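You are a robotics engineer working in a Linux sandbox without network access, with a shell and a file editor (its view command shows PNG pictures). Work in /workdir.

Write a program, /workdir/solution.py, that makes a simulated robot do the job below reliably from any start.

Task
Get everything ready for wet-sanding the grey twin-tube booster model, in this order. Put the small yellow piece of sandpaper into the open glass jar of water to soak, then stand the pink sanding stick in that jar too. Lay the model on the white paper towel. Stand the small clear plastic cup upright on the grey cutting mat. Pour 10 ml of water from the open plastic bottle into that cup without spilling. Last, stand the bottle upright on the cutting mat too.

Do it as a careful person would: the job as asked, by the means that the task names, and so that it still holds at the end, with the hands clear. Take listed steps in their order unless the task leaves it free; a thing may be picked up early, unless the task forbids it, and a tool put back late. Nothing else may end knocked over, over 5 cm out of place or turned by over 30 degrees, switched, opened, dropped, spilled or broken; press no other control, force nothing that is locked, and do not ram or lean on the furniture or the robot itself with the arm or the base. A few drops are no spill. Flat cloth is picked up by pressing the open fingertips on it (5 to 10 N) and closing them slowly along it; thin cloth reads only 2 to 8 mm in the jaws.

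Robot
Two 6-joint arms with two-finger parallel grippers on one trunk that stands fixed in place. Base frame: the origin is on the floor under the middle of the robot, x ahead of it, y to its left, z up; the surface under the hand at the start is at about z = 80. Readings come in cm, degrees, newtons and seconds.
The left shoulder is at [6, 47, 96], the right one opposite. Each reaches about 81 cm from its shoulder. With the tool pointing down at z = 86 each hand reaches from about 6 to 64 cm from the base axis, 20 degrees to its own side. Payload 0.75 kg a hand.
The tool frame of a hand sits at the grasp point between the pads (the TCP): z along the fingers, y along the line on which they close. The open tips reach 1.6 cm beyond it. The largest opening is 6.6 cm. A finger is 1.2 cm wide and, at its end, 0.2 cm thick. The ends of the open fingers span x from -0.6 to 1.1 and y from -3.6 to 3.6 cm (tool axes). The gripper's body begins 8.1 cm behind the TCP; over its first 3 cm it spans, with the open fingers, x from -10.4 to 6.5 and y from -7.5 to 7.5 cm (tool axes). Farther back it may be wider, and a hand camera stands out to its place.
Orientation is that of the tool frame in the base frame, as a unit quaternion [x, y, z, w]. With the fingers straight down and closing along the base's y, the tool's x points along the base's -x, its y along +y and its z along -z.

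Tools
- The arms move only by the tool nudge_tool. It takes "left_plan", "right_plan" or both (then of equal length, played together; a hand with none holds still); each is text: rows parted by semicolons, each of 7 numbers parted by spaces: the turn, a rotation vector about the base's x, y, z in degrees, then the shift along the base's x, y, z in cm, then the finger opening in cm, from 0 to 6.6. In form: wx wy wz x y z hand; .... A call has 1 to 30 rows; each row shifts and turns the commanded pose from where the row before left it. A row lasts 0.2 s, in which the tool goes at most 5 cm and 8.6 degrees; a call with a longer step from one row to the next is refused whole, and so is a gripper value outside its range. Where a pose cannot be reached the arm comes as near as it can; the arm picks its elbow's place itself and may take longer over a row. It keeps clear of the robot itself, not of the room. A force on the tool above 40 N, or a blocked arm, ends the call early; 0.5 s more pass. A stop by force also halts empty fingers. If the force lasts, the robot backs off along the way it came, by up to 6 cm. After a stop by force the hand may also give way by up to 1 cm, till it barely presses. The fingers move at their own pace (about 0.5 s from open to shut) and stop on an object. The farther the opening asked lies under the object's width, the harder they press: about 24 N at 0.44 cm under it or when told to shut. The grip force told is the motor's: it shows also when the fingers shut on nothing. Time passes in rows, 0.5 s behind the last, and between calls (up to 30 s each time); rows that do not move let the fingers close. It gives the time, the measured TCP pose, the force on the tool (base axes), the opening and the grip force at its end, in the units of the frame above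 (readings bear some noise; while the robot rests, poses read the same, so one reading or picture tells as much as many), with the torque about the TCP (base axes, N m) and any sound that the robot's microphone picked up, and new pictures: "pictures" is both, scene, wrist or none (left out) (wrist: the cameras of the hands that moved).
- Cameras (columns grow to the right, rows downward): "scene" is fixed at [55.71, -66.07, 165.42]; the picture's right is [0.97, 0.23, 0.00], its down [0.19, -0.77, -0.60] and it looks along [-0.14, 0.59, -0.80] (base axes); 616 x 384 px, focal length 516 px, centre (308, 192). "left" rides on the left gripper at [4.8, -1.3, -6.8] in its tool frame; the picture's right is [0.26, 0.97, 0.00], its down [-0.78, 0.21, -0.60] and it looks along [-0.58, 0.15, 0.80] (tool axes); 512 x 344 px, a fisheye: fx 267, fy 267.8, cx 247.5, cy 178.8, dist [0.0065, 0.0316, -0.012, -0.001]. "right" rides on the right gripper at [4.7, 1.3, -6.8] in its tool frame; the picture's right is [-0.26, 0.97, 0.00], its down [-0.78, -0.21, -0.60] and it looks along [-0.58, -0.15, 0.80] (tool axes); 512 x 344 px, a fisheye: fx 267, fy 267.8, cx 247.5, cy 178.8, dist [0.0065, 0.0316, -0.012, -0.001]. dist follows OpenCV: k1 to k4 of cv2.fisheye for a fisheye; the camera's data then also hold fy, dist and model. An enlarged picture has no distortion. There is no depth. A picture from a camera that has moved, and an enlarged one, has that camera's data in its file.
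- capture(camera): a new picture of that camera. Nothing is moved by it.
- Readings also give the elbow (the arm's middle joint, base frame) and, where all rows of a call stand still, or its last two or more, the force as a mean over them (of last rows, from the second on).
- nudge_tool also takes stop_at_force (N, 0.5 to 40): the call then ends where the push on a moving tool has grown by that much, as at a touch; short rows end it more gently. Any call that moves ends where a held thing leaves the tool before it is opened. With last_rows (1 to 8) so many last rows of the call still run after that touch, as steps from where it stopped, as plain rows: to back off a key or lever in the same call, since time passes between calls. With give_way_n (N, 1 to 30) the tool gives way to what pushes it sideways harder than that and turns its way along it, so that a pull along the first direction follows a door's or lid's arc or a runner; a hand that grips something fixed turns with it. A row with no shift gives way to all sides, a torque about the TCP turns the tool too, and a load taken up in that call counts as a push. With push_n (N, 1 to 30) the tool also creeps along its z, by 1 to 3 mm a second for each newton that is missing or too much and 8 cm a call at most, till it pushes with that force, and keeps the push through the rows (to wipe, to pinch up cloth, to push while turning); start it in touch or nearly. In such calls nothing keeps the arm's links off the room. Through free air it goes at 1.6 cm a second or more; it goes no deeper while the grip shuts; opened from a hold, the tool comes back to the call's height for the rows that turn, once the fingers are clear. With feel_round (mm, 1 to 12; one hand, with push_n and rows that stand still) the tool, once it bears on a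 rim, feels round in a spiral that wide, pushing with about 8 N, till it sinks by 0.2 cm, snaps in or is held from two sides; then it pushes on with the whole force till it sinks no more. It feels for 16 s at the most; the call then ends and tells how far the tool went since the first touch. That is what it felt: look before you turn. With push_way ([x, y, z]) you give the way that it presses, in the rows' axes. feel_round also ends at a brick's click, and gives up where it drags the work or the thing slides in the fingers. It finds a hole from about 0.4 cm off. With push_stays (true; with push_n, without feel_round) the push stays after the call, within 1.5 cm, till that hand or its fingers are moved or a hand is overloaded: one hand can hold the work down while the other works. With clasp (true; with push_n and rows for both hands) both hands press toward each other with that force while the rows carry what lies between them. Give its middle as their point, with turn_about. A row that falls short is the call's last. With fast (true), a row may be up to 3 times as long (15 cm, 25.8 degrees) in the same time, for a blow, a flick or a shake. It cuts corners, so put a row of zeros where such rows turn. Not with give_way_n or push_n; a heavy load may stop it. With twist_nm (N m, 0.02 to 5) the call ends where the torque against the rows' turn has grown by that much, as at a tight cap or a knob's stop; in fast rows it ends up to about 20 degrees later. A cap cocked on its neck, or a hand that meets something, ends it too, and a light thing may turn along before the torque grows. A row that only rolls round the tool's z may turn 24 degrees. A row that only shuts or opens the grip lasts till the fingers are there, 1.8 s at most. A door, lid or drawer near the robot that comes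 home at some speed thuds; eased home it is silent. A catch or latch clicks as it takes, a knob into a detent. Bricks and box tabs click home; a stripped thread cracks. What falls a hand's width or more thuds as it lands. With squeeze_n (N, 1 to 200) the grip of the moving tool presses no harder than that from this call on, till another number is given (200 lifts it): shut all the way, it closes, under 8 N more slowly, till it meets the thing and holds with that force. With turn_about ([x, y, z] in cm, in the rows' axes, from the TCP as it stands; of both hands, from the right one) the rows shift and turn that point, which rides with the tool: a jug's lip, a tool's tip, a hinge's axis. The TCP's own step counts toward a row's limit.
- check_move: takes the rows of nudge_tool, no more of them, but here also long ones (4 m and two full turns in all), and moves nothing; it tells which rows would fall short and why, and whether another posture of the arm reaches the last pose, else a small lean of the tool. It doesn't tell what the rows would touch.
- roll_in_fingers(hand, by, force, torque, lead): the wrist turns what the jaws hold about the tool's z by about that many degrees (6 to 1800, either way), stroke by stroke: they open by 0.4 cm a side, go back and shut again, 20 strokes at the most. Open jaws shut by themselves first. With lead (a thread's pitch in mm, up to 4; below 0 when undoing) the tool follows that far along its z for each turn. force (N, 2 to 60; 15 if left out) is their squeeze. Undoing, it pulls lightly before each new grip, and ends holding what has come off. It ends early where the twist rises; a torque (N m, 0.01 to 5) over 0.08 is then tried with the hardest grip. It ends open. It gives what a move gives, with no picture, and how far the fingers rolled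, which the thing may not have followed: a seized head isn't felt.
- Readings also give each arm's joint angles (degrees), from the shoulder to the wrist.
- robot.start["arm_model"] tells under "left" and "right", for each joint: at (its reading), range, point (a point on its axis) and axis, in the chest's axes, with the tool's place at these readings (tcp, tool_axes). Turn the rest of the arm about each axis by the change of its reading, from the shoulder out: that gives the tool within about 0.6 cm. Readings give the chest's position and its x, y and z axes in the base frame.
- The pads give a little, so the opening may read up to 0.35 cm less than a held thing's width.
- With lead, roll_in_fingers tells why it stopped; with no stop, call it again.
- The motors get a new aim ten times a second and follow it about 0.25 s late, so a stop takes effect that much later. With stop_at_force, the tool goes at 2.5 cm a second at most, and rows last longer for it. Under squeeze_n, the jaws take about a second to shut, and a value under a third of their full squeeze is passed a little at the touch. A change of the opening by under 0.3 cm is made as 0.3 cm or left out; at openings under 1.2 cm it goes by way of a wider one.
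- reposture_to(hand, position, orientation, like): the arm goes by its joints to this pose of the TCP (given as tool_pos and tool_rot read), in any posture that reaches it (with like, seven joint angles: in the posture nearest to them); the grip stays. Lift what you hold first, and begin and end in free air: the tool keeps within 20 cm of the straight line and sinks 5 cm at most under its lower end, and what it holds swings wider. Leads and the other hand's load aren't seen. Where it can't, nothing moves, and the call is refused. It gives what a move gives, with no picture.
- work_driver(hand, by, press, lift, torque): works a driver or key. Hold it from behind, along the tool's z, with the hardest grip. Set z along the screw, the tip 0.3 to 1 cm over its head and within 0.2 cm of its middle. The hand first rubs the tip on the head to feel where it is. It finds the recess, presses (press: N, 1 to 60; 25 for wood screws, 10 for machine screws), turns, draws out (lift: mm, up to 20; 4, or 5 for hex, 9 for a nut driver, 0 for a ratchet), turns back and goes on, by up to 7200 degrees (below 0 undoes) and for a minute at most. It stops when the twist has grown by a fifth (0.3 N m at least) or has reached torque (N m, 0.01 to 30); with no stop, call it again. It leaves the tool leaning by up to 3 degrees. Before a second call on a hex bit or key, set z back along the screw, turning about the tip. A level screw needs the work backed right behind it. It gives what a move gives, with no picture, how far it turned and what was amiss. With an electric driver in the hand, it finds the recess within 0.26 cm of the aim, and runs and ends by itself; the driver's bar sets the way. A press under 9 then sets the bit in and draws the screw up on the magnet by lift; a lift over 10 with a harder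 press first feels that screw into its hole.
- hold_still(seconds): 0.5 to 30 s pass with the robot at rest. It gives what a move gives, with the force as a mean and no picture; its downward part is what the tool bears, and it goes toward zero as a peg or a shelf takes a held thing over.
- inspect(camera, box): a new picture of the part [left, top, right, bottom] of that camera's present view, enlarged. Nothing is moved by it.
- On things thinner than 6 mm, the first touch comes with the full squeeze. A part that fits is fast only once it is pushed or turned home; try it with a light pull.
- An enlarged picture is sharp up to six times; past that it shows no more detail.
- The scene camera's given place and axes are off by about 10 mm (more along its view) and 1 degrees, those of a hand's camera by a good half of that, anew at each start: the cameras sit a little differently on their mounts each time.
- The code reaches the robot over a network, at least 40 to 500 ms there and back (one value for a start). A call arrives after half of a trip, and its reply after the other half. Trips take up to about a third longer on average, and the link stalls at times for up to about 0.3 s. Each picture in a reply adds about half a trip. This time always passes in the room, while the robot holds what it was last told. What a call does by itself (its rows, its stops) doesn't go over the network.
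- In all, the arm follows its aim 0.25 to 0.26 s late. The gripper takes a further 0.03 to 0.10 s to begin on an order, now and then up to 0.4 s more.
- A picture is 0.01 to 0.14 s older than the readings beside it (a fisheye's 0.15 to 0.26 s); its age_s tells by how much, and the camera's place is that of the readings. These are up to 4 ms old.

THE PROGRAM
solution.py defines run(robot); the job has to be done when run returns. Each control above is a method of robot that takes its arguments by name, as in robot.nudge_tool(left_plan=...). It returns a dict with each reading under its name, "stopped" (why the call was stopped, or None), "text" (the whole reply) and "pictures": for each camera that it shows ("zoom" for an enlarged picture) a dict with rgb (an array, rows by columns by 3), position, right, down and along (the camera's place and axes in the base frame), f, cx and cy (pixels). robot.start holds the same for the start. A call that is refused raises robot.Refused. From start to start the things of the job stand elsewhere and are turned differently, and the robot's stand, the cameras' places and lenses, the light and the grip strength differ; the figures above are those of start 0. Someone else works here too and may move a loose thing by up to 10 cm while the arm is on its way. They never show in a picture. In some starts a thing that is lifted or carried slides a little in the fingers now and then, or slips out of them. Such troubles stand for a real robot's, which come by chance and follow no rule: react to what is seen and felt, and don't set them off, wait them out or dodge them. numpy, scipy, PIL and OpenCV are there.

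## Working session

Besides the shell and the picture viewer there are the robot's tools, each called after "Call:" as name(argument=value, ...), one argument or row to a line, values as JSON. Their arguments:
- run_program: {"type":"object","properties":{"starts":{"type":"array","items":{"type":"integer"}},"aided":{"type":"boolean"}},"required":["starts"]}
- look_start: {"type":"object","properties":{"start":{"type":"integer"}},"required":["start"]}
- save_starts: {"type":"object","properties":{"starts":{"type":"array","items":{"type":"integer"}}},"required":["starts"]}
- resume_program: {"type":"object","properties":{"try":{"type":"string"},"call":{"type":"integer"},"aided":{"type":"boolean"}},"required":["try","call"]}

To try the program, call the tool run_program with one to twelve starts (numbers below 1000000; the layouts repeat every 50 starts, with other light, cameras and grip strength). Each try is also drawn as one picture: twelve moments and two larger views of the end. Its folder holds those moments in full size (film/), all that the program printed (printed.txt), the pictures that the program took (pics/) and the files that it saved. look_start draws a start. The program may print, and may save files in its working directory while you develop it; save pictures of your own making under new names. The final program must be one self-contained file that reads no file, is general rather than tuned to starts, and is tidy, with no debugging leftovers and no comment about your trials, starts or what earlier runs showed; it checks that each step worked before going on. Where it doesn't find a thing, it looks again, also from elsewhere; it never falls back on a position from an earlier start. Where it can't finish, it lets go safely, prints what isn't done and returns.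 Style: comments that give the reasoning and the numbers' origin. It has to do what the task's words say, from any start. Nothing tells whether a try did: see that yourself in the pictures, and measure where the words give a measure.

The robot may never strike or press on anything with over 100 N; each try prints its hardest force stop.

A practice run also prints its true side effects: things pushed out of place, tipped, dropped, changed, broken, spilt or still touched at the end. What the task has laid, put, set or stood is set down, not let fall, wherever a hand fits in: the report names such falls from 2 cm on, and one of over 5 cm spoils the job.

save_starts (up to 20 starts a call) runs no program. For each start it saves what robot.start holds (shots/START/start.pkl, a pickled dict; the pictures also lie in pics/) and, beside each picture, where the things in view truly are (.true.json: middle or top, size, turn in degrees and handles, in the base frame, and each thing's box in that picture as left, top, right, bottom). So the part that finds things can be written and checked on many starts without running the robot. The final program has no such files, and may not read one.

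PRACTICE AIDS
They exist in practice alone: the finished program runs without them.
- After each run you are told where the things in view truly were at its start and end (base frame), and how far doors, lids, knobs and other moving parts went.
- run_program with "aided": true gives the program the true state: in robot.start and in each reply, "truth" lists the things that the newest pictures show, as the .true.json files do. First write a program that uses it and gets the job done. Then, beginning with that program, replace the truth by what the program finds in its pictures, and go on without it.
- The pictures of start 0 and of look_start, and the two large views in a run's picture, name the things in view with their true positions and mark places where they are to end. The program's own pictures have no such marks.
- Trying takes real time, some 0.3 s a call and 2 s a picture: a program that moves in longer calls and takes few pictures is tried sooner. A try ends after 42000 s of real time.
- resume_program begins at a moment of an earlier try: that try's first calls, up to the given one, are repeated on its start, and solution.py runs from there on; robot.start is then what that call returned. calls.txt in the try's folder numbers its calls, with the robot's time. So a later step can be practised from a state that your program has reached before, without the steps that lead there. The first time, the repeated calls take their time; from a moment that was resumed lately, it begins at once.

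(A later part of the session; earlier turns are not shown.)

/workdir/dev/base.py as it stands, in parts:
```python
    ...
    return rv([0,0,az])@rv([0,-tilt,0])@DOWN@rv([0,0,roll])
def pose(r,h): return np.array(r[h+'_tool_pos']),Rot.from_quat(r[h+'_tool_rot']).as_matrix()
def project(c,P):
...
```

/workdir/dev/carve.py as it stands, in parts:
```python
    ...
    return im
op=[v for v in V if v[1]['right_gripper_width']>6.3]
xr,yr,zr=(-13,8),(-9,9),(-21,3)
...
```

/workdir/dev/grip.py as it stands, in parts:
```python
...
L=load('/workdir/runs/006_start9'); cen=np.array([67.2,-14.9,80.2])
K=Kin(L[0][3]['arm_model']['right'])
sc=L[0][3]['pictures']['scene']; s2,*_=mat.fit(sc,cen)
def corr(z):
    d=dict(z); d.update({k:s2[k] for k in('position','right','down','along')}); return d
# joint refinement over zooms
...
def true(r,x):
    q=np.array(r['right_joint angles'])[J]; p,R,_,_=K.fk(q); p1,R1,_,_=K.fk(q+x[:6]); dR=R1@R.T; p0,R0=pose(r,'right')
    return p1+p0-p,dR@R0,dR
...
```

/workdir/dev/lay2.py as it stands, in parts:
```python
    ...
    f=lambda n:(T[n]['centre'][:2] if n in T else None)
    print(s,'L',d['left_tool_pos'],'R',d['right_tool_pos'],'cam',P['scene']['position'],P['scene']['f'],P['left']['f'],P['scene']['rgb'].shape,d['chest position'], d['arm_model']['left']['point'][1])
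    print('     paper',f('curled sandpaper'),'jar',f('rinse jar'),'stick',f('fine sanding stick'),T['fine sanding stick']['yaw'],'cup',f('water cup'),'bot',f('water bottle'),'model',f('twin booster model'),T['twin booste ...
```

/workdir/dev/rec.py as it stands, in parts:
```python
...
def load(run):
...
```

View /workdir/dev/m.png

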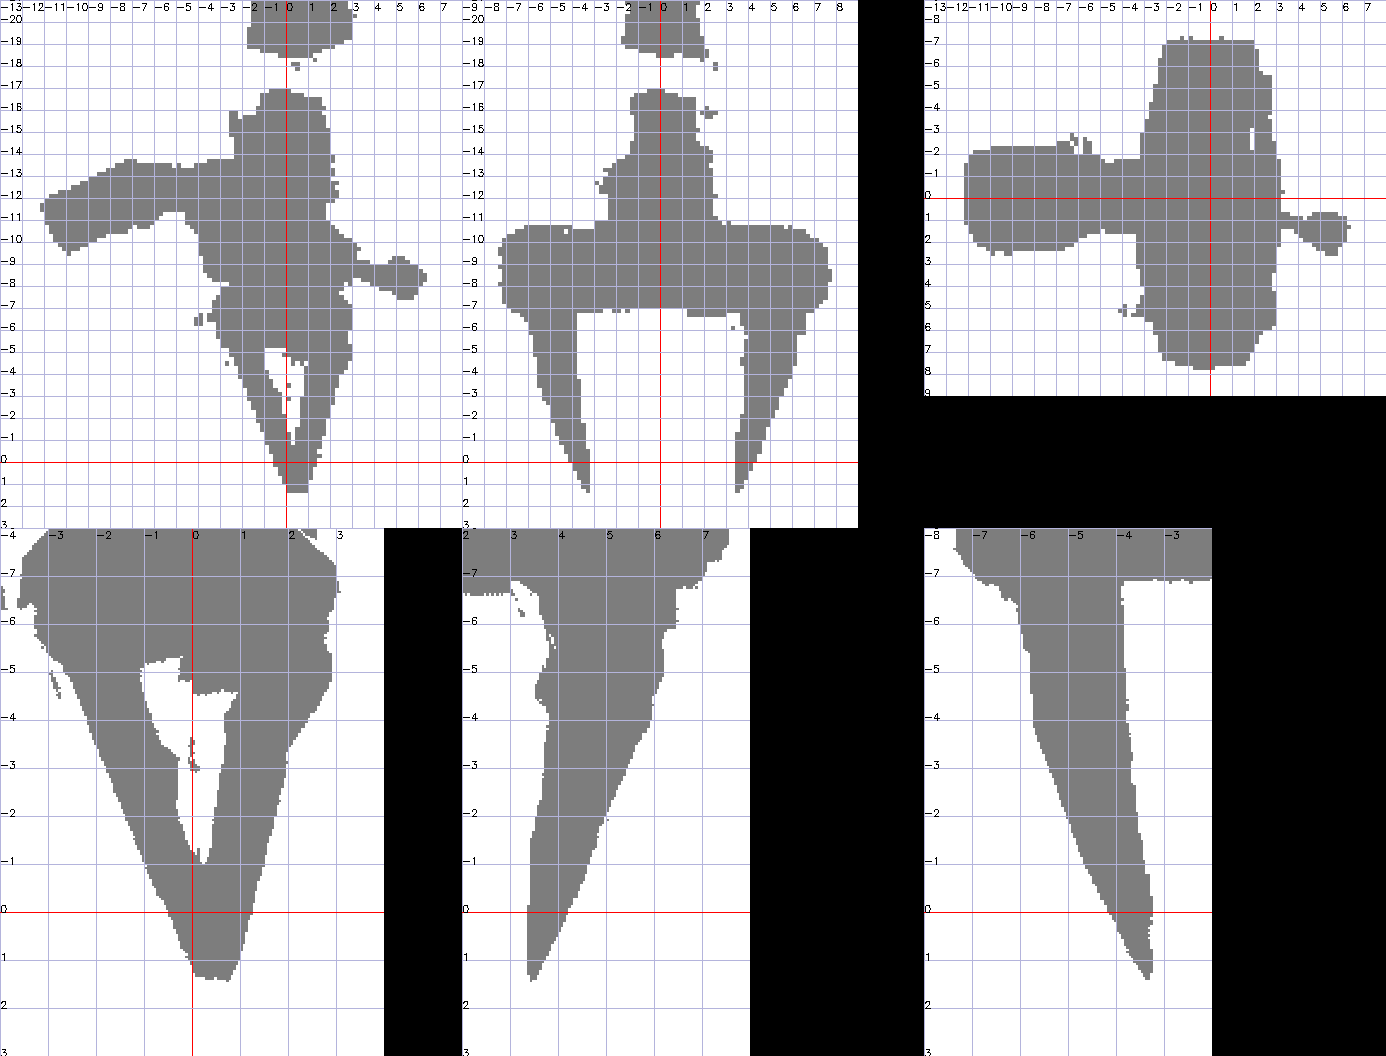

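```bash
mkdir -p /workdir/src; cd /workdir/src; cat > a_head.py <<'E'
"""Get the bench ready for wet-sanding the booster model.

Units are cm, degrees and seconds, in the robot's base frame.
"""
import itertools
from dataclasses import dataclass, field, replace

import cv2
import numpy as np
from scipy.ndimage import gaussian_filter1d, map_coordinates
from scipy.optimize import least_squares
from scipy.spatial.transform import Rotation


class Trouble(Exception):
    """A step did not work out; the message says what was seen or felt."""


# ---------------------------------------------------------------- geometry

X, Y, UP = np.eye(3)
DOWNWARD = np.diag([-1.0, 1.0, -1.0])  # tool axes with the fingers straight down
TABLE = 80.0                           # given height of the bench
MAT_TOP = TABLE + 0.2


def turn(vector):
    """Rotation matrix (or stack of them) from a rotation vector in degrees."""
    return Rotation.from_rotvec(np.asarray(vector, float), degrees=True).as_matrix()


def turn_vector(matrix):
    return Rotation.from_matrix(matrix).as_rotvec(degrees=True)


def spin(axis, angle):
    """Rotation about coordinate axis 0, 1 or 2; the angle may be an array."""
    a = np.radians(angle)
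    i, j = (axis + 1) % 3, (axis + 2) % 3
    matrix = np.zeros(np.shape(a) + (3, 3))
    matrix[..., axis, axis] = 1
    matrix[..., i, i] = matrix[..., j, j] = np.cos(a)
    matrix[..., j, i] = np.sin(a)
    matrix[..., i, j] = -np.sin(a)
    return matrix


def heading(angle):
    """Level unit vector with that azimuth."""
    return spin(2, angle)[..., 0]


def azimuth(vector):
    return np.degrees(np.arctan2(vector[..., 1], vector[..., 0]))


def wrap(angle, period=360):
    return (angle + period / 2) % period - period / 2


def norm(vector):
    return np.linalg.norm(vector, axis=-1)


def unit(vector):
    return vector / (norm(vector)[..., None] + 1e-12)


def at_height(point, z):
    return np.array([point[0], point[1], z], float)


def leaning(toward, lean, roll=0.0):
    """Tool axes with the fingers leaning from the vertical toward an azimuth."""
    return spin(2, toward) @ spin(1, -np.asarray(lean, float)) @ DOWNWARD @ spin(2, roll)


def circle(radius, z, count=48):
    return heading(np.arange(count) * 360 / count) * radius + UP * z


def combinations(*choices):
    """One array per choice, together running through all their combinations."""
    return np.array(list(itertools.product(*choices)), float).T


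@dataclass
class Pose:
    """A frame, or a stack of frames: origin p and axes R (as columns)."""
    p: np.ndarray
    R: np.ndarray

    def __matmul__(self, other):
        return Pose(self.p + (self.R @ other.p[..., None])[..., 0], self.R @ other.R)

    def __getitem__(self, index):
        return Pose(self.p[index], self.R[index])

    def inverse(self):
        back = np.swapaxes(self.R, -1, -2)
        return Pose(-(back @ self.p[..., None])[..., 0], back)

    def place(self, points):
        """Points given in this frame, in the base frame."""
        return points @ np.swapaxes(self.R, -1, -2) + self.p[..., None, :]

    def shifted(self, shift):
        return Pose(self.p + shift, self.R)

    def backed(self, distance):
        """Drawn back along the fingers."""
        return Pose(self.p - self.R[..., 2] * distance, self.R)

    def toward(self, goal, step=1.0, angle_step=3.0):
        """Poses along the straight line to the goal, both ends included."""
        angle = turn_vector(goal.R @ self.R.T)
        count = int(max(norm(goal.p - self.p) / step, norm(angle) / angle_step)) + 2
        share = np.linspace(0, 1, count)[:, None]
        return Pose(self.p + share * (goal.p - self.p), turn(share * angle) @ self.R)


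def small_pose(six):
    """Pose from a rotation vector and a shift."""
    return Pose(np.array(six[3:6], float), turn(six[:3]))


def flat_pose(x, y, z, yaw=0.0):
    return Pose(np.array([x, y, z], float), spin(2, yaw))


# ---------------------------------------------------------------- pictures

@dataclass
class View:
    """A picture with its lens and the camera's pose (x right, y down, z along)."""
    rgb: np.ndarray
    pose: Pose
    focal: np.ndarray
    centre: np.ndarray
    fisheye: np.ndarray = None

    @classmethod
    def of(cls, picture):
        axes = np.stack([picture[k] for k in ("right", "down", "along")], 1)
        pose = Pose(np.array(picture["position"], float), Rotation.from_matrix(axes).as_matrix())
        focal = np.array([picture["f"], picture.get("fy", picture["f"])])
        return cls(picture["rgb"].astype(np.float32), pose, focal,
                   np.array([picture["cx"], picture["cy"]]),
                   picture["dist"] if picture.get("model") == "fisheye" else None)

    @property
    def grey(self):
        return cv2.cvtColor(self.rgb, cv2.COLOR_RGB2GRAY)

    def pixel(self, points):
        local = (points - self.pose.p) @ self.pose.R
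        across, depth = local[..., :2], local[..., 2:]
        if self.fisheye is None:
            return across / np.maximum(depth, 1e-3) * self.focal + self.centre
        radius = norm(across)[..., None] + 1e-9
        angle = np.minimum(np.arctan2(radius, depth), 1.6)
        bent = angle * np.polyval([*self.fisheye[::-1], 1], angle ** 2)
        return across / radius * bent * self.focal + self.centre

    def inside(self, pixels, border=3):
        size = np.array(self.rgb.shape[1::-1])
        return ((pixels >= border) & (pixels < size - 1 - border)).all(-1)

    def sample(self, image, points):
        """The image at a 2-d array of 3-d points; 0 outside the picture."""
        pixels = np.clip(self.pixel(points), -9, 9999).astype(np.float32)
        return cv2.remap(image, pixels[..., 0], pixels[..., 1], cv2.INTER_LINEAR)


def plane_grid(half_x, half_y, cell):
    """Points of a level grid round the origin, indexed [x, y]."""
    xs, ys = (np.arange(-round(h / cell), round(h / cell) + 1) * cell for h in (half_x, half_y))
    return np.stack(np.meshgrid(xs, ys, [0.0], indexing="ij"), -1)[:, :, 0]


def blur(image, sigma):
    return cv2.GaussianBlur(image, (0, 0), sigma)


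def peak(values):
    """Fractional index and height of each row's largest inner value."""
    j = values[:, 1:-1].argmax(1) + 1
    before, top, after = (values[np.arange(len(j)), j + k] for k in (-1, 0, 1))
    return j + np.clip((before - after) / np.minimum(2 * (before - 2 * top + after), -1e-6), -0.5, 0.5), top


def crossings(view, points, normals, tangents):
    """For points on outlines: pixel, direction across the outline there, pixels per cm that way."""
    pixels = view.pixel(points)
    along = unit(view.pixel(points + 0.02 * tangents) - pixels)
    across = along[:, ::-1] * [1, -1]
    scale = ((view.pixel(points + 0.02 * normals) - pixels) * across).sum(1) / 0.02
    return pixels, across * np.where(scale < 0, -1, 1)[:, None], np.abs(scale)


def profiles(image, pixels, across, offsets, width=1.5):
    """The image across each outline point at these pixel offsets, averaged a little along it."""
    spots = pixels[:, None] + offsets[..., None] * across[:, None]
    along = (across[:, ::-1] * [1, -1])[:, None]
    return sum(map_coordinates(image, np.moveaxis(spots + k * along, -1, 0)[::-1], order=1, mode="nearest")
               for k in (-width, 0, width)) / 3


E
cat > b_mat.py <<'E'
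# ---------------------------------------------------------------- the mat as a ruler

INCH = 2.54
MAT_HALF = np.array([16.55, 24.2])  # the "18 x 12" mat with its margins, measured
FINGER_GREY = 45                    # the robot is darker than this, the mat is lighter


def mat_marks():
    """Points on the mat's print, their normals (toward the lighter side) and which are thin lines.

    The print is an inch grid with concentric squares of 2, 4, 6 and 8 inches in the middle.
    """
    marks = []
    for normal in (X, -X, Y, -Y):
        along = np.cross(UP, normal)
        for half, sign in ((1, 1), (2, -1), (3, 1), (4, -1)):
            marks += [((normal * half + along * t) * INCH, normal * sign, 0)
                      for t in np.arange(0.25 - half, half, 0.5)]
        reach, length = abs(normal[:2] @ MAT_HALF), abs(along[:2] @ MAT_HALF) - 1.6
        marks += [(normal * reach + along * t, normal, 0) for t in np.arange(-length, length, 1.5)]
    for normal, along, lines, length in ((X, Y, 5, 8), (Y, X, 8, 5)):
        marks += [((normal * i + along * t) * INCH, normal, 1) for i in range(-lines, lines + 1)
                  for t in np.arange(0.25 - length, length, 0.5) if max(abs(i), abs(t)) > 4.1]
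    points, normals, thin = map(np.array, zip(*marks))
    return points, normals, thin.astype(bool)


MAT_POINTS, MAT_NORMALS, MAT_THIN = mat_marks()


def mat_is_light(points):
    """Where the squares' print, or the bench round the mat, is light."""
    ring = np.abs(points[..., :2]).max(-1) / INCH
    return ((ring < 4) & (ring % 2 > 1)) | (np.abs(points[..., :2]) > MAT_HALF).any(-1)


def match_mat(view, guess, reach, yaws):
    """The mat's rough pose in this view, by matching its light and dark areas."""
    cell = 0.5
    pattern = mat_is_light(plane_grid(18, 26, cell)).astype(np.float32)
    pattern -= blur(pattern, 6)
    grid, grey, found = plane_grid(18 + reach, 26 + reach, cell), view.grey, []
    for yaw in yaws:
        frame = guess @ flat_pose(0, 0, 0, yaw)
        top = view.sample(grey, grid @ frame.R.T + frame.p)
        seen = (top > FINGER_GREY + 10).astype(np.float32)
        top = (top - blur(top * seen, 6) / (blur(seen, 6) + 1e-3)) * seen
        score = cv2.matchTemplate(top, pattern, cv2.TM_CCORR)
        i, j = np.unravel_index(score.argmax(), score.shape)
        found.append((score.max(), frame @ flat_pose(i * cell - reach, j * cell - reach, 0)))
    return max(found, key=lambda item: item[0])[1]


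@dataclass
class MatSight:
    """Marks of the mat found in one picture."""
    view: View          # posed in the mat's frame
    points: np.ndarray
    pixels: np.ndarray
    across: np.ndarray
    share: float        # of the marks with an edge nearby, how many fit

    def misfit(self, camera):
        """Pixel distances from the marks, were the camera at this pose in the mat's frame."""
        return ((replace(self.view, pose=camera).pixel(self.points) - self.pixels) * self.across).sum(1)

    @property
    def good(self):
        return len(self.points) > 130 and self.share > 0.75


def sight_mat(view, mat, reaches=(1.5, 1.2, 1.0, 0.6, 0.4, 0.25, 0.2)):
    """Fit the camera's pose to the print, searching less and less far (cm) round each mark."""
    view, grey = replace(view, pose=mat.inverse() @ view.pose), view.grey
    for reach in reaches:
        pixels, across, scale = crossings(view, MAT_POINTS, MAT_NORMALS, np.cross(MAT_NORMALS, UP))
        # The grid lines repeat each inch, so they only count once the search is shorter than half that.
        used = view.inside(pixels) & (~MAT_THIN | ((reach < 1.1) & (scale > 3)))
        span = np.maximum(reach * scale[used], 2.5)[:, None]
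        offsets = np.linspace(-1, 1, 41) * span
        far_in, near_in, on, near_out, far_out = (
            profiles(grey, pixels[used], across[used], offsets + k) for k in (-2.2, -1.2, 0, 1.2, 2.2))
        line = (2 * on - far_in - far_out) * (np.abs(far_in - far_out) < 25)
        step = (near_out - near_in) * (np.minimum(near_in, far_in) > FINGER_GREY - 10)
        index, height = peak(np.where(MAT_THIN[used, None], line, step))
        found = pixels[used] + across[used] * (index[:, None] / 20 - 1) * span
        clear = height > 12
        sight = MatSight(view, MAT_POINTS[used][clear], found[clear], across[used][clear], 0.0)
        if clear.sum() < 30:
            return sight
        fit = least_squares(lambda x: sight.misfit(view.pose @ small_pose(x)), np.zeros(6), loss="cauchy",
                            f_scale=max(0.4, 0.15 * np.median(span)), max_nfev=15)
        view = replace(view, pose=view.pose @ small_pose(fit.x))
    fits = np.abs(fit.fun) < 0.7
    return MatSight(view, sight.points[fits], sight.pixels[fits], sight.across[fits], fits.mean())


def find_mat(views):
    """The mat's pose, from whichever picture shows it best."""
    found = []
    for view in views:
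        # Searched: any turn, within 30 cm of the middle of the arms' reach ahead.
        rough = match_mat(view, flat_pose(55, 0, MAT_TOP), 30, np.arange(-90, 90, 5))
        sight = sight_mat(view, rough)
        if sight.good:
            found.append((len(sight.points), rough))
    if not found:
        raise Trouble("the cutting mat is not to be seen")
    return max(found, key=lambda item: item[0])[1]


E
cat > c_arm.py <<'E'
# ---------------------------------------------------------------- one arm

JOINTS = [0, 1, 3, 4, 5, 6]  # the third of the seven read joints is fixed
# A joint stays put until its aim leads it by this much (measured with small steps to and fro):
# the middle of that dead band, which gravity shifts, and half its width.
SLACK_MIDDLE = np.array([0.0, -0.55, -0.25, 0.0, 0.0, 0.0])
SLACK_HALF = np.array([0.12, 1.1, 0.5, 0.15, 0.15, 0.15])
WIDE_OPEN = 6.6


class Arm:
    """Kinematics, calibration and motion of one arm.

    Joint angles here are the true ones (reading plus calibrated offset), with the left arm's mirrored
    signs undone: waist, shoulder, elbow, forearm roll, wrist bend, tool roll.
    """

    def __init__(self, robot, side):
        self.robot, self.side = robot, side
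        model = robot.start["arm_model"][side]
        self.outward = 1 if side == "left" else -1
        self.signs = np.array([-self.outward, 1, 1, -self.outward, 1, -self.outward])
        shoulder, elbow, wrist = np.array(model["point"])[[1, 3, 5]]
        self.shoulder = shoulder + np.round(robot.start["chest position"], 1)
        self.lengths = norm(np.diff([shoulder, elbow, wrist, model["tcp"]], axis=0))
        self.crook = np.degrees(np.arccos(unit(elbow - shoulder)[2])) - model["at"][1]
        self.limits = np.array(model["range"])[JOINTS]
        self.offsets = np.zeros(6)  # true joint angles less their readings
        self.mount = np.zeros(6)    # the hand camera's true pose in its given one
        self.slack = SLACK_MIDDLE.copy()
        self.opening = WIDE_OPEN
        self.load = None            # points on the held thing, in the tool frame
        self.note(robot.start)
        self.aim = self.q - self.offsets

    # -- kinematics

    def links(self, q):
        """Elbow, wrist and tool pose for joint angles (or a stack of them)."""
        waist = spin(2, q[..., 0])
        upper, fore = waist @ spin(1, q[..., 1] + self.crook), waist @ spin(1, q[..., 1] + q[..., 2])
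        axes = fore @ spin(2, q[..., 3]) @ spin(1, q[..., 4]) @ spin(2, q[..., 5])
        elbow = self.shoulder + self.lengths[0] * upper[..., 2]
        wrist = elbow + self.lengths[1] * fore[..., 2]
        return elbow, wrist, Pose(wrist + self.lengths[2] * axes[..., 2], axes)

    def tool(self, q):
        return self.links(q)[2]

    def solve(self, pose):
        """Joint angles for a tool pose (or a stack), elbow up and wrist bend positive; NaN out of reach."""
        upper, fore, hand = self.lengths
        wrist = pose.p - hand * pose.R[..., 2] - self.shoulder
        cosine = (norm(wrist) ** 2 - upper ** 2 - fore ** 2) / (2 * upper * fore)
        bend = np.arccos(np.where(np.abs(cosine) <= 1, cosine, np.nan))
        rise = (np.arctan2(norm(wrist[..., :2]), wrist[..., 2])
                - np.arctan2(fore * np.sin(bend), upper + fore * np.cos(bend)))
        waist, pitch, shoulder = azimuth(wrist), np.degrees(rise + bend), np.degrees(rise) - self.crook
        rest = np.swapaxes(spin(2, waist) @ spin(1, pitch), -1, -2) @ pose.R
        return np.stack([waist, shoulder, pitch - shoulder, azimuth(rest[..., 2]),
                         np.degrees(np.arccos(np.clip(rest[..., 2, 2], -1, 1))),
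                         np.degrees(np.arctan2(rest[..., 2, 1], -rest[..., 2, 0]))], -1)

    def ease(self, q):
        """Degrees to the nearest joint limit, stretched elbow or straight wrist; below 0 is no use.

        Near the last two, small tool moves need big joint moves and friction reads as a large force.
        """
        room = np.minimum(q - self.limits[:, 0], self.limits[:, 1] - q).min(-1) - 12
        return np.nan_to_num(np.minimum(room, np.minimum(q[..., 2] - self.crook - 26, q[..., 4] - 11)), nan=-99)

    # -- readings

    def note(self, reply):
        self.read_q = np.array(reply[self.side + "_joint angles"])[JOINTS] * self.signs
        self.read_pose = Pose(np.array(reply[self.side + "_tool_pos"]),
                              Rotation.from_quat(reply[self.side + "_tool_rot"]).as_matrix())
        self.width = reply[self.side + "_gripper_width"]
        self.time = reply["time"]

    def correction(self, read_q, offsets):
        """The rigid move from where the hand is read to where it truly is."""
        return self.tool(read_q + offsets) @ self.tool(read_q).inverse()

    @property
    def pose(self):
        return self.correction(self.read_q, self.offsets) @ self.read_pose

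    @property
    def q(self):
        """True joint angles. They are read to 0.1 degrees only; the finer tool position trims them."""
        trim = np.linalg.lstsq(self.jacobian(self.read_q)[:3], self.read_pose.p - self.tool(self.read_q).p,
                               rcond=None)[0]
        return self.read_q + self.offsets + trim

    def jacobian(self, q):
        """Tool shift (cm) and turn (degrees) for one degree of each joint."""
        here, there = self.tool(q), self.tool(q + 0.01 * np.eye(6))
        return np.hstack([there.p - here.p, turn_vector(there.R @ here.R.T)]).T / 0.01

    def true_view(self, picture):
        view = View.of(picture)
        return replace(view, pose=self.correction(self.read_q, self.offsets) @ view.pose @ small_pose(self.mount))

    # -- motion

    def send(self, aims, **options):
        """Play these joint aims, one a row, as the tool steps that nudge_tool takes."""
        poses = self.tool(np.vstack([self.aim, aims]))
        rows = []
        for k in range(len(aims)):
            step = np.r_[turn_vector(poses.R[k + 1] @ poses.R[k].T), poses.p[k + 1] - poses.p[k]]
            parts = int(max(norm(step[:3]) / 8.4, norm(step[3:]) / 4.9)) + 1  # a row's limits
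            rows += [" ".join(f"{v:.4f}" for v in (*step / parts, self.opening))] * parts
        calls = -(-len(rows) // 30)
        for chunk in np.array_split(rows, calls):
            reply = self.robot.nudge_tool(**{self.side + "_plan": "; ".join(chunk)}, **options)
            self.note(reply)
            if reply["stopped"]:
                self.aim = self.q - self.offsets
                raise Trouble(f"the {self.side} arm was stopped: {reply['stopped']}")
        self.aim = aims[-1]
        return reply

    def follow(self, path, pace=1.0, free=True, **options):
        """Move along a path of joint angles, leading each joint by its dead band.

        At pace 1 a row goes 3 cm or 6 degrees. In free air the lag at the end shows where the bands lie.
        """
        start = self.q
        path = np.vstack([start, path[1:]])
        poses = self.tool(path)
        cost = np.maximum(norm(np.diff(poses.p, axis=0)) / 3, np.abs(np.diff(path, axis=0)).max(1) / 6)
        clock = np.r_[0, np.cumsum(cost + 1e-6)]
        # Set off and arrive gently, so that water does not slop and nothing overshoots.
        share = np.linspace(0, 1, int(1.25 * clock[-1] / pace) + 2)
        share -= 0.04 * np.sin(2 * np.pi * share)
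        wanted = np.stack([np.interp(share * clock[-1], clock, joint) for joint in path.T], 1)
        lag = self.aim - (start - self.offsets)
        stuck, aims, way = start.copy(), [], np.zeros(6)
        for q in wanted[1:]:
            moves = np.abs(q - stuck) > 0.06
            way = np.where(moves, np.sign(q - stuck), way)
            stuck = np.where(moves, q, stuck)
            aims.append(q - self.offsets + np.where(way != 0, self.slack + way * SLACK_HALF, lag))
        reply = self.send(np.array(aims), **options)
        if free:
            lag = self.aim - (self.q - self.offsets)
            self.slack = np.where(way != 0, lag - way * SLACK_HALF,
                                  np.clip(self.slack, lag - SLACK_HALF, lag + SLACK_HALF))
        return reply

    def line(self, goal, pace=1.0, **options):
        """Move the tool straight to a pose."""
        path = self.solve(self.pose.toward(goal))
        if np.isnan(path).any() or np.abs(np.diff(path, axis=0)).max() > 25:
            raise Trouble(f"the {self.side} arm cannot go straight on from here")
        return self.follow(path, pace, **options)

    def settle(self, goal, within=0.1, tries=6):
        """Trim the tool onto a pose that it is already near; the miss that remains is returned."""
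        for _ in range(tries):
            if norm(goal.p - self.pose.p) < within and norm(turn_vector(goal.R @ self.pose.R.T)) < 12 * within:
                break
            self.line(goal)
        return norm(goal.p - self.pose.p)

    def grip(self, opening, rows=3, **options):
        self.opening = opening
        self.send(np.tile(self.aim, (rows, 1)), **options)
        return self.width

    def reposture(self, q):
        """Go to a posture by the joints. That also makes the commanded pose known exactly."""
        aim = q - self.offsets
        goal = self.tool(aim)
        like = np.zeros(7)
        like[JOINTS] = aim * self.signs
        self.note(self.robot.reposture_to(hand=self.side, position=goal.p.tolist(), like=like.tolist(),
                                          orientation=Rotation.from_matrix(goal.R).as_quat().tolist()))
        self.aim, self.slack = aim, SLACK_MIDDLE.copy()

    # -- the hand camera

    def picture(self):
        """A picture as the camera gives it, once the arm has come to rest."""
        return self.send(self.aim[None], pictures="wrist")["pictures"][self.side]


E
cat > ../dev/build.py <<'E'
import glob
src=''.join(open(f).read() for f in sorted(glob.glob('/workdir/src/[a-z]_*.py')))
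open('/workdir/dev/core.py','w').write(src.rstrip()+'\n')
E
cd ..; python3 dev/build.py; cd dev; cat > t1.py <<'E'
from core import *; import pickle,time
np.set_printoptions(precision=2,suppress=True,linewidth=200)
class F: pass
for s in range(35):
    r=F(); r.start=pickle.load(open(f'../shots/{s}/start.pkl','rb'))
    o=[]
    for side in('left','right'):
        a=Arm(r,side); p=a.tool(a.read_q); o+= [norm(p.p-a.read_pose.p),norm(turn_vector(p.R@a.read_pose.R.T)),abs(a.solve(p)-a.read_q).max()]
    t=time.time(); res=[]
    for k,pic in r.start['pictures'].items():
        v=View.of(pic); m=match_mat(v,flat_pose(55,0,MAT_TOP),30,np.arange(-90,90,5)); si=sight_mat(v,m)
        res.append(f'{k} {m.p[:2]} {azimuth(m.R[:,0]):.0f} {len(si.points)} {si.share:.2f}')
    print(s,np.max(o).round(2),a.lengths,round(a.crook,2),' | '.join(res),round(time.time()-t,1))
E
python3 t1.py
```

```text
0 0.13 [30.58 30.   19.98] 11.22 scene [ 67.5 -15. ] 0 540 0.94 | right [ 65.15 -15.95] -5 364 0.87 | left [ 65.5 -15. ] 0 127 0.73 0.6
1 0.12 [30.59 30.   19.97] 11.23 scene [ 68.  -20.5] 0 498 0.92 | right [ 68.  -19.5] 0 343 0.92 | left [85.32 -2.37] 5 62 0.34 0.7
2 0.21 [30.59 30.   19.97] 11.22 scene [ 67.5 -15.5] 0 533 0.94 | right [ 65.5 -15. ] 0 330 0.92 | left [ 66.5 -15. ] 0 199 0.84 0.6
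3 0.13 [30.58 30.   19.98] 11.22 scene [ 67.5 -13.5] 0 543 0.93 | right [ 73.29 -13.96] -85 196 0.77 | left [ 68.22 -13.4 ] 5 234 0.83 0.6
4 0.16 [30.59 30.   19.97] 11.23 scene [ 69.5 -22. ] 0 475 0.92 | right [ 67. -19.] 0 333 0.91 | left [ 67. -18.] 0 143 0.86 0.6
5 0.11 [30.59 30.   19.97] 11.23 scene [ 65.  -13.5] 0 514 0.94 | right [ 64.5 -18.5] 0 372 0.87 | left [ 69.08 -11.82] 5 195 0.86 0.6
6 0.12 [30.59 30.   19.98] 11.23 scene [ 67. -18.] 0 533 0.92 | right [ 67.5 -21. ] 0 409 0.88 | left [ 73. -10.] -90 64 0.45 0.6
7 0.15 [30.59 30.   19.97] 11.23 scene [ 66.5 -20.5] 0 501 0.93 | right [ 66.5 -17. ] 0 325 0.88 | left [ 67.5 -18. ] 0 184 0.79 0.6
8 0.2 [30.58 30.01 19.97] 11.22 scene [ 69.  -14.5] 0 497 0.92 | right [ 69.5 -12.5] 0 369 0.89 | left [ 67.4  -15.48] 5 205 0.86 0.6
9 0.12 [30.59 29.99 19.98] 11.22 scene [ 66. -16.] 0 511 0.92 | right [ 69.18 -15.8 ] -5 348 0.91 | left [ 63.65 -15.81] -5 163 0.89 0.6
10 0.16 [30.59 30.   19.97] 11.23 scene [ 68.5 -17.5] 0 563 0.92 | right [ 62.91 -15.87] 5 388 0.89 | left [72.41 -4.  ] -85 154 0.58 0.6
11 0.17 [30.59 29.99 19.97] 11.23 scene [ 67.5 -21.5] 0 438 0.91 | right [ 67.29 -20.15] -5 327 0.92 | left [ 64.  -18.5] 0 200 0.84 0.6
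12 0.11 [30.59 30.   19.97] 11.23 scene [ 67.  -14.5] 0 500 0.94 | right [ 67.5 -16.5] 0 352 0.88 | left [ 63. -14.] 0 162 0.84 0.6
13 0.11 [30.58 30.   19.97] 11.23 scene [ 71.5 -19. ] 0 538 0.92 | right [ 72.36 -20.57] 5 318 0.96 | left [ 69.5 -21. ] 0 148 0.83 0.6
14 0.12 [30.59 30.   19.97] 11.23 scene [ 67.  -16.5] 0 524 0.93 | right [ 65.5 -12.5] 0 372 0.89 | left [ 65. -13.] 0 147 0.84 0.6
15 0.13 [30.59 29.99 19.98] 11.23 scene [ 65. -13.] 0 507 0.89 | right [ 64.5 -13. ] 0 329 0.89 | left [71.74 -9.49] 85 114 0.50 0.6
16 0.12 [30.59 30.   19.97] 11.22 scene [ 66.5 -12.5] 0 507 0.92 | right [ 63. -16.] 0 347 0.89 | left [89.23 21.38] -10 55 0.36 0.6
17 0.2 [30.59 30.   19.97] 11.23 scene [ 67.5 -12. ] 0 495 0.93 | right [ 63.5 -13. ] 0 346 0.90 | left [ 63.  -17.5] 0 185 0.82 0.6
18 0.19 [30.58 30.   19.97] 11.24 scene [ 67.  -15.5] 0 550 0.95 | right [ 62. -13.] 0 337 0.88 | left [ 64. -13.] 0 169 0.86 0.6
19 0.15 [30.59 30.   19.97] 11.23 scene [ 67.  -15.5] 0 496 0.91 | right [ 67.18 -15.62] -5 332 0.91 | left [ 62.74 -13.88] 5 117 0.51 0.6
20 0.16 [30.59 30.   19.97] 11.22 scene [ 69.  -13.5] 0 544 0.94 | right [ 67.73 -15.17] -5 352 0.90 | left [72.5 -7.5] -90 109 0.52 0.6
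21 0.13 [30.59 29.99 19.98] 11.24 scene [ 68.  -12.5] 0 531 0.92 | right [ 69.63 -16.34] -5 324 0.95 | left [ 62.5 -14.5] 0 172 0.88 0.6
22 0.09 [30.59 30.   19.98] 11.22 scene [ 72.5 -20. ] 0 553 0.94 | right [ 70.5 -19. ] 0 329 0.91 | left [ 77.5 -12. ] -90 116 0.44 0.6
23 0.15 [30.58 30.   19.97] 11.22 scene [ 70.  -21.5] 0 512 0.91 | right [ 68.24 -20.73] -5 354 0.89 | left [ 71.5 -13.5] -90 114 0.50 0.6
24 0.08 [30.59 30.   19.97] 11.22 scene [ 68.5 -14.5] 0 557 0.93 | right [ 68.64 -16.25] -5 351 0.86 | left [ 65. -13.] 0 198 0.85 0.6
25 0.13 [30.59 30.   19.98] 11.22 scene [ 67.5 -11.5] 0 495 0.92 | right [ 64.  -10.5] 0 342 0.89 | left [65. -9.] 0 197 0.86 0.6
26 0.12 [30.58 30.   19.97] 11.24 scene [ 71.  -20.5] 0 451 0.92 | right [ 70.86 -20.7 ] 5 322 0.96 | left [ 77.05 -13.04] 65 87 0.37 0.6
27 0.13 [30.59 30.   19.98] 11.23 scene [ 66. -13.] 0 385 0.91 | right [ 66.5 -16. ] 0 352 0.92 | left [ 65.5 -15.5] 0 180 0.84 0.6
28 0.11 [30.58 30.   19.97] 11.22 scene [ 67.  -17.5] 0 550 0.94 | right [ 63.09 -17.86] 5 322 0.93 | left [ 73.5 -20.5] -90 64 0.35 0.6
29 0.16 [30.59 30.   19.98] 11.23 scene [ 71.5 -18.5] 0 548 0.93 | right [ 75.  -21.5] 0 401 0.90 | left [ 75.   -16.32] 5 133 0.85 0.6
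30 0.13 [30.59 30.01 19.97] 11.22 scene [ 68. -12.] 0 476 0.92 | right [ 69. -14.] 0 362 0.88 | left [74. -2.] -90 123 0.46 0.6
31 0.18 [30.59 29.99 19.97] 11.23 scene [ 71. -21.] 0 525 0.93 | right [ 70.5 -16.5] 0 309 0.91 | left [ 72. -19.] 0 171 0.85 0.6
32 0.11 [30.59 30.   19.97] 11.22 scene [ 68.  -14.5] 0 529 0.92 | right [ 65.  -12.5] 0 392 0.88 | left [ 67.5 -14. ] 0 198 0.86 0.6
33 0.17 [30.58 30.   19.97] 11.23 scene [ 66.5 -14. ] 0 518 0.92 | right [ 67.  -15.5] 0 407 0.91 | left [ 68.5 -10. ] 0 193 0.84 0.6
34 0.12 [30.59 29.99 19.97] 11.23 scene [ 73. -22.] 0 496 0.92 | right [ 76.5 -21.5] -90 200 0.75 | left [ 69.2  -18.83] 5 97 0.78 0.6
```

```bash
cd /workdir/dev; cat > design.py <<'E'
from core import *; import pickle
np.set_printoptions(precision=2,suppress=True,linewidth=200)
class F: pass
r=F(); r.start=pickle.load(open('../shots/0/start.pkl','rb'))
mat=flat_pose(69,-17,MAT_TOP)
info={}
C=combinations((-12,0,12),(38,48,58),(104,114),(-40,0,40),(0,20,40),(-110,-60,0,60,110))
for side in('left','right'):
    a=Arm(r,side); v=View.of(r.start['pictures'][side]); cam=a.read_pose.inverse()@v.pose
    mask=cv2.erode((v.grey>70).astype(np.uint8),np.ones((9,9)))
    az=azimuth(mat.p-a.shoulder); o=-a.outward
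    P=Pose(a.shoulder*[1,1,0]+heading(az+o*C[0])*C[1][:,None]+UP*C[2][:,None],leaning(az+o*(C[0]+C[3]),C[4],o*(C[5]+C[3])))
    Q=a.solve(P); ok=(a.ease(Q)>5)&(Q[:,4]<105)
    def camera(q,x): return (mat@flat_pose(x[12],x[13],x[14],x[15])).inverse()@a.tool(q+x[:6])@cam@small_pose(x[6:12])
    H=[]
    for k in range(len(Q)):
        if not ok[k]: H.append(None); continue
        c0=camera(Q[k],np.zeros(16)); vv=replace(v,pose=c0); px,ac,sc=crossings(vv,MAT_POINTS,MAT_NORMALS,np.cross(MAT_NORMALS,UP))
        ins=vv.inside(px); ins[ins]&=mask[px[ins,1].astype(int),px[ins,0].astype(int)]>0; ins&=(~MAT_THIN)|(sc>3.5)
        if ins.sum()<300: H.append(None); continue
        Jm=np.array([((replace(v,pose=camera(Q[k],e*.01)).pixel(MAT_POINTS[ins])-px[ins])*ac[ins]).sum(1)/.01 for e in np.eye(16)]).T
        H.append(Jm.T@Jm/1.0**2)
    info[side]=H
    W=Pose(np.array([[33,-5,82],[45,5,83],[45,10,88],[55,-5,88]])*[1.,-o,1],leaning(np.array([20,50,60,20])*o,np.array([0,35,70,70]),np.array([0,0,0,60])))
    Wq=a.solve(W)
    def out(x):
        t=[(mat@flat_pose(x[12],x[13],x[14],x[15])).inverse()@a.tool(q+x[:6]) for q in Wq]
        return np.r_[np.ravel([u.p for u in t]),2*(cam@small_pose(x[6:12])).inverse().p,2*((cam@small_pose(x[6:12])).inverse().R[:,2]*1.5)]
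    G=np.array([(out(e*.01)-out(e*0))/.01 for e in np.eye(16)]).T
    info[side+'G']=G
H0=np.diag(1/np.r_[[2.5]*6,[.5]*3,[.6]*3,2,2,.2,2]**2)
cand=[k for k in range(C.shape[1]) if info['left'][k] is not None and info['right'][k] is not None]
print(len(cand),sum(h is not None for h in info['left']),sum(h is not None for h in info['right']))
def cost(S):
    return [np.sqrt(np.diag(info[s+'G']@np.linalg.inv(H0+sum(info[s][k] for k in S))@info[s+'G'].T)) for s in('left','right')]
S=[]
for n in range(7):
    k=min(cand,key=lambda k:sum((c**2).sum() for c in cost(S+[k]))); S.append(k); print(C[:,k],*cost(S),sep='\n    ')
E
python3 design.py
```

```text
167 179 337
[ 12.  58. 104.   0.  40.  60.]
    [0.63 0.67 0.75 0.62 0.68 0.59 0.79 0.88 0.93 0.74 0.93 0.96 1.14 1.17 1.16 0.03 0.02 0.02]
    [0.74 0.73 0.75 0.66 0.64 0.58 0.85 0.79 0.92 0.9  0.73 0.96 1.14 1.16 1.16 0.03 0.02 0.02]
[ 12.  38. 104. -40.  40. -60.]
    [0.21 0.23 0.44 0.3  0.2  0.37 0.44 0.37 0.36 0.27 0.45 0.44 0.26 0.41 0.74 0.02 0.01 0.  ]
    [0.23 0.21 0.27 0.31 0.09 0.26 0.42 0.22 0.28 0.31 0.26 0.29 0.23 0.39 0.6  0.02 0.01 0.  ]
[-12.  48. 104.  40.  20.  60.]
    [0.1  0.11 0.11 0.05 0.11 0.11 0.07 0.16 0.12 0.05 0.16 0.1  0.09 0.23 0.19 0.01 0.   0.  ]
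    [0.08 0.07 0.1  0.05 0.07 0.09 0.06 0.12 0.1  0.06 0.09 0.09 0.06 0.17 0.18 0.01 0.   0.  ]
[-12.  58. 104.  40.  40. -60.]
    [0.05 0.06 0.07 0.03 0.06 0.07 0.05 0.07 0.06 0.04 0.07 0.05 0.06 0.11 0.1  0.   0.   0.  ]
    [0.05 0.04 0.04 0.03 0.03 0.04 0.04 0.04 0.04 0.04 0.04 0.03 0.06 0.1  0.08 0.   0.   0.  ]
[   0.   58.  104.  -40.   40. -110.]
    [0.03 0.04 0.04 0.03 0.04 0.05 0.04 0.04 0.04 0.04 0.03 0.03 0.05 0.06 0.07 0.   0.   0.  ]
    [0.03 0.02 0.03 0.02 0.02 0.03 0.03 0.03 0.02 0.03 0.02 0.02 0.04 0.04 0.06 0.   0.   0.  ]
[ 12.  58. 104.  40.  40.  60.]
    [0.02 0.03 0.04 0.02 0.03 0.04 0.03 0.03 0.03 0.03 0.02 0.03 0.04 0.06 0.05 0.   0.   0.  ]
    [0.02 0.02 0.02 0.02 0.02 0.02 0.02 0.02 0.02 0.02 0.01 0.02 0.04 0.04 0.04 0.   0.   0.  ]
[ -12.   58.  114.    0.   40. -110.]
    [0.02 0.03 0.03 0.02 0.02 0.03 0.03 0.03 0.03 0.02 0.02 0.02 0.04 0.05 0.05 0.   0.   0.  ]
    [0.02 0.02 0.02 0.02 0.01 0.02 0.02 0.02 0.02 0.02 0.01 0.02 0.04 0.04 0.04 0.   0.   0.  ]
```

```bash
cd /workdir/src; cat > f_bench.py <<'E'
# ---------------------------------------------------------------- robot and bench together

# Looks at the mat that between them tell all joint offsets apart (picked for the least variance):
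# waist turn from the mat's direction, reach, the fingers' azimuth from the arm's, their lean, roll.
CALIBRATION_LOOKS = [(-12, 48, 40, 20, 100), (12, 58, 40, 40, 100), (12, 58, 0, 40, 60),
                     (12, 38, -40, 40, -100), (0, 58, -40, 40, -150), (-12, 58, 40, 40, -20)]
HIGH = TABLE + 25  # at this tool height the whole hand clears the 16 cm bottle, even uncalibrated


class Bench:
    def __init__(self, robot):
        self.robot = robot
        self.left, self.right = self.arms = Arm(robot, "left"), Arm(robot, "right")
        self.scene = View.of(robot.start["pictures"]["scene"])
        self.mat = find_mat([View.of(picture) for picture in robot.start["pictures"].values()])

    def other(self, arm):
        return self.right if arm is self.left else self.left

    def parked(self, arm):
        """A posture high up at the arm's own side, out of the other's way and of the pictures."""
        toward = -arm.outward * 12
        return arm.solve(Pose(at_height(arm.shoulder, HIGH + 5) + 25 * heading(toward), leaning(toward, 10)))

    # -- calibration

    def calibrate(self):
        """Find the joint offsets, the cameras' true poses and the mat's, from pictures of the mat."""
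        for arm in self.arms:
            arm.reposture(arm.solve(Pose(at_height(arm.pose.p, HIGH + 5), arm.pose.R)))
            arm.follow([arm.q, self.parked(arm)], pace=1.3)
        sights = []
        for arm in self.arms:
            inward, to_mat = -arm.outward, azimuth(self.mat.p - arm.shoulder)
            for waist, reach, aside, lean, roll in CALIBRATION_LOOKS:
                toward = to_mat + inward * waist
                pose = Pose(at_height(arm.shoulder, HIGH) + reach * heading(toward),
                            leaning(toward + inward * aside, lean, inward * roll))
                arm.follow([arm.q, arm.solve(pose)], pace=1.3)
                view = View.of(arm.picture())
                seen_at = match_mat(view, self.mat, 9, range(-9, 10, 3))
                sight = sight_mat(view, seen_at)
                if sight.good:
                    sights.append((arm, arm.read_q, view.pose, sight))
            if sum(entry[0] is arm for entry in sights) < 4:
                raise Trouble(f"the {arm.side} camera saw too little of the mat to calibrate that arm")
            arm.follow([arm.q, self.parked(arm)], pace=1.3)
        self.fit_arms(sights)
        self.fit_scene_camera()

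    def fit_arms(self, sights):
        start = np.r_[self.mat.p[:2], MAT_TOP, azimuth(self.mat.R[:, 0])]
        # Spreads as given: a few degrees a joint, half a degree and half a cm at a camera's mount.
        spread = np.r_[[2.5] * 6, [0.55] * 6, [2.5] * 6, [0.55] * 6, 5, 5, 0.1, 5]

        def misfit(x):
            from_base, parts = flat_pose(*start + x[24:]).inverse(), [x / spread]
            for arm, read_q, camera, sight in sights:
                own = x[:12] if arm is self.left else x[12:24]
                parts.append(sight.misfit(from_base @ arm.correction(read_q, own[:6]) @ camera
                                          @ small_pose(own[6:])) / 2)
            return np.concatenate(parts)

        fit = least_squares(misfit, np.zeros(28))
        self.left.offsets, self.left.mount, self.right.offsets, self.right.mount = fit.x[:24].reshape(4, 6)
        self.mat = flat_pose(*start + fit.x[24:])
        error = 2 * fit.fun[28:].std()
        print(f"calibrated on {len(sights)} pictures, to {error:.2f} px")
        if error > 1.5:
            raise Trouble("the pictures of the mat do not agree with the arms' readings")

    def fit_scene_camera(self):
        view = self.scene_view()
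        rough = sight_mat(view, match_mat(view, self.mat, 9, (-3, 0, 3)))
        if not rough.good:
            raise Trouble("the scene camera does not show the mat")
        self.scene = replace(view, pose=self.mat @ rough.view.pose)
        halves = [self.scene_view(self.mat.p + side * 11 * self.mat.R[:, 1], 15) for side in (-1, 1)]
        sights = [sight_mat(half, self.mat, (0.3, 0.15)) for half in halves if half]
        fit = least_squares(lambda x: np.concatenate([s.misfit(rough.view.pose @ small_pose(x))
                                                      for s in sights + [rough]]), np.zeros(6))
        self.scene = replace(view, pose=self.mat @ rough.view.pose @ small_pose(fit.x))

    # -- pictures

    def enlarged(self, camera, whole, point, radius):
        """An enlarged picture of a ball round a point, or None if that is out of the camera's view."""
        ball = point + radius * np.vstack([whole.pose.R.T[:2], -whole.pose.R.T[:2]])
        pixels, size = whole.pixel(ball), whole.rgb.shape[1::-1]
        low, high = np.clip(pixels.min(0), 0, size), np.clip(pixels.max(0), 0, size)
        if (high - low).min() < 12:
            return None
        return self.robot.inspect(camera=camera, box=[int(v) for v in (*low, *high)])["pictures"]["zoom"]

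    def scene_view(self, point=None, radius=None):
        if point is None:
            picture = self.robot.capture(camera="scene")["pictures"]["scene"]
        else:
            picture = self.enlarged("scene", self.scene, point, radius)
        return picture and replace(View.of(picture), pose=self.scene.pose)

    def hand_view(self, arm, whole=None, point=None, radius=None):
        picture = arm.picture() if whole is None else self.enlarged(arm.side, whole, point, radius)
        return picture and arm.true_view(picture)


E
cd ..; python3 dev/build.py
cat > solution.py <<'E'
import sys; sys.path.insert(0,'/workdir/dev')
from core import *; from rec import Rec
np.set_printoptions(precision=2,suppress=True,linewidth=200)
def run(robot):
    robot=Rec(robot); b=Bench(robot); b.calibrate()
    T={t['name']:t for t in robot.start['truth']}
    print(b.mat.p,azimuth(b.mat.R[:,0]),T['twin booster model']['centre']); 
    for a in b.arms: print(a.offsets,a.mount)
    robot.note('cal',mat=b.mat,truth=T)
    for y in (-18,2,22): robot.note('view',kind='scene',view=b.scene_view(np.array([36,y,84.]),17))
    for a in b.arms:
        def look(pt,d,lean,dirn=0):
            az=azimuth(pt-a.shoulder)
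            R=leaning(az+dirn,lean); P=Pose(pt-R@[-.3*d+2,0,d],R); q=a.solve(P)
            if a.ease(q)<0 or P.p[2]<99: return None
            a.follow([a.q,q],1.3); w=b.hand_view(a); robot.note('view',kind=a.side+'_whole',view=w,tool=a.pose,opening=a.opening)
            print(a.side,a.pose.p-P.p,a.slack); return w
        for n in ('curled sandpaper','rinse jar','fine sanding stick','water cup','water bottle','twin booster model'):
            pt=np.array(T[n]['centre']); d=norm((pt-a.shoulder)[:2])
            if (a is b.left)!=(pt[1]>0): continue
            for lean in (0,15,30,45,60):
                w=look(pt,(101-pt[2])/np.cos(np.radians(lean+12)),lean)
                if w: robot.note('view',kind=a.side,of=n,view=b.hand_view(a,w,pt,{'fine sanding stick':9,'water bottle':10,'twin booster model':13}.get(n,6)),tool=a.pose); break
        a.follow([a.q,b.parked(a)],1.3)
    for n,r in (('rinse jar',6),('water cup',5),('water bottle',10)): robot.note('view',kind='scene',of=n,view=b.scene_view(np.array(T[n]['centre']),r))
E
```

```text
(no output)
```

Call:
run_program(
  starts=[0],
  aided=true,
)

```text
start 0: the program ran to its end; ended at 100 s after 59 calls; force stops 0; side effects: none; picture: runs/007_start0/film.png
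truly, at the start (base frame, cm): curled sandpaper middle [33.5, -16.5, 80.2], its own corners [[33.5, -13.6, 80.0], [30.8, -17.6, 80.0], [33.6, -19.4, 80.0], [36.2, -15.4, 80.0]], 100% lying open; rinse jar middle [34.8, -9.7, 83.7], turned -178.0 degrees; fine sanding stick middle [31.9, 6.3, 80.4], turned -98.0 degrees; twin booster model middle [60.3, -10.3, 81.8], turned -126.0 degrees; paper towel middle [41.0, -37.0, 80.0], its own corners [[32.4, -23.5, 80.3], [34.1, -51.4, 80.1], [49.6, -50.5, 80.0], [47.9, -22.6, 80.3]], 100% lying open; water cup middle [45.5, 7.7, 81.9], turned 168.0 degrees; cutting mat top [67.5, -9.0, 80.2], turned -90.0 degrees; water bottle middle [43.5, -3.9, 88.1], turned 44.0 degrees; unpainted model wing middle [55.0, 22.5, 80.2], turned -95.0 degrees; stirring stick middle [51.5, 32.0, 80.1], turned -87.0 degrees; black clamp handle middle [62.5, 15.5, 80.7], turned to -0.0 degrees (shut 0.0, open 40.0); cutting mat middle [67.2, -14.9, 80.1], turned -90.0 degrees; spring clamp middle [63.7, 16.7, 80.6], turned -52.0 degrees
truly, at the end (base frame, cm): curled sandpaper middle [33.5, -16.5, 80.2], its own corners [[33.5, -13.6, 80.0], [30.8, -17.6, 80.0], [33.6, -19.4, 80.0], [36.2, -15.4, 80.0]], 100% lying open; rinse jar middle [34.8, -9.7, 83.7], turned -178.0 degrees; fine sanding stick middle [31.9, 6.3, 80.4], turned -98.0 degrees; twin booster model middle [60.3, -10.3, 81.8], turned -126.0 degrees; paper towel middle [41.0, -37.0, 80.0], its own corners [[32.4, -23.5, 80.3], [34.1, -51.4, 80.1], [49.6, -50.5, 80.0], [47.9, -22.6, 80.3]], 100% lying open; water cup middle [45.5, 7.7, 81.9], turned 168.0 degrees; cutting mat top [67.5, -9.0, 80.2], turned -90.0 degrees; water bottle middle [43.5, -3.9, 88.1], turned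 44.0 degrees; paint shaker cord middle [46.6, 55.4, 80.7]; stirring stick middle [51.5, 32.0, 80.1], turned -87.0 degrees; shaker switch middle [59.8, 41.6, 83.2], turned to -13.0 degrees (shut -13.0, open 13.0); reflector lamp cord middle [50.8, 61.0, 80.9]; coarse sanding stick middle [57.5, 37.0, 80.4], turned -93.0 degrees; display base middle [58.0, -47.5, 81.0], turned -90.0 degrees; unpainted model wing middle [55.0, 22.5, 80.2], turned -95.0 degrees; shaker jar holder middle [66.5, 45.0, 87.2], turned to 0.0 degrees (shut -50.0, open 50.0)
truly, parts that move: black clamp handle turns from 0 (shut) to 40 (open) degrees: -0 at the start, -0 to -0 on the way, -0 at the end; shaker switch turns from -13 (shut) to 13 (open) degrees: -13 at the start, -13 to -13 on the way, -13 at the end; shaker jar holder turns from -50 (shut) to 50 (open) degrees: 0 at the start, 0 to 0 on the way, 0 at the end
calibrated on 12 pictures, to 0.25 px
[ 67.26 -14.79  80.12] 0.04758634388602519 [60.3, -10.3, 81.8]
[-0.08 -0.27  0.73  0.27 -1.14 -2.03] [-0.07  0.08 -0.02 -0.65 -0.27 -0.65]
[ 0.7  -0.01  0.25 -1.66 -0.48 -3.08] [ 0.26 -0.19 -0.31 -0.31  0.18 -0.58]
left [-0.11 -0.03 -0.8 ] [-0.04 -0.86 -0.8  -0.1  -0.18  0.12]
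left [ 0.05 -0.26 -0.23] [ 0.14 -1.   -1.08  0.02  0.49 -0.05]
right [ 0.16  0.17 -0.8 ] [ 0.16 -1.15 -0.44 -0.03  0.02  0.1 ]
right [-0.14  0.13 -0.13] [-0.03 -0.99 -0.84 -0.09  0.39 -0.02]
right [-0.01  0.13 -0.06] [-0.2  -1.32 -0.45 -0.02 -0.3   0.16]
right [ 0.23 -0.02 -0.08] [-0.06 -1.5  -0.39 -0.02  0.02 -0.06]
```

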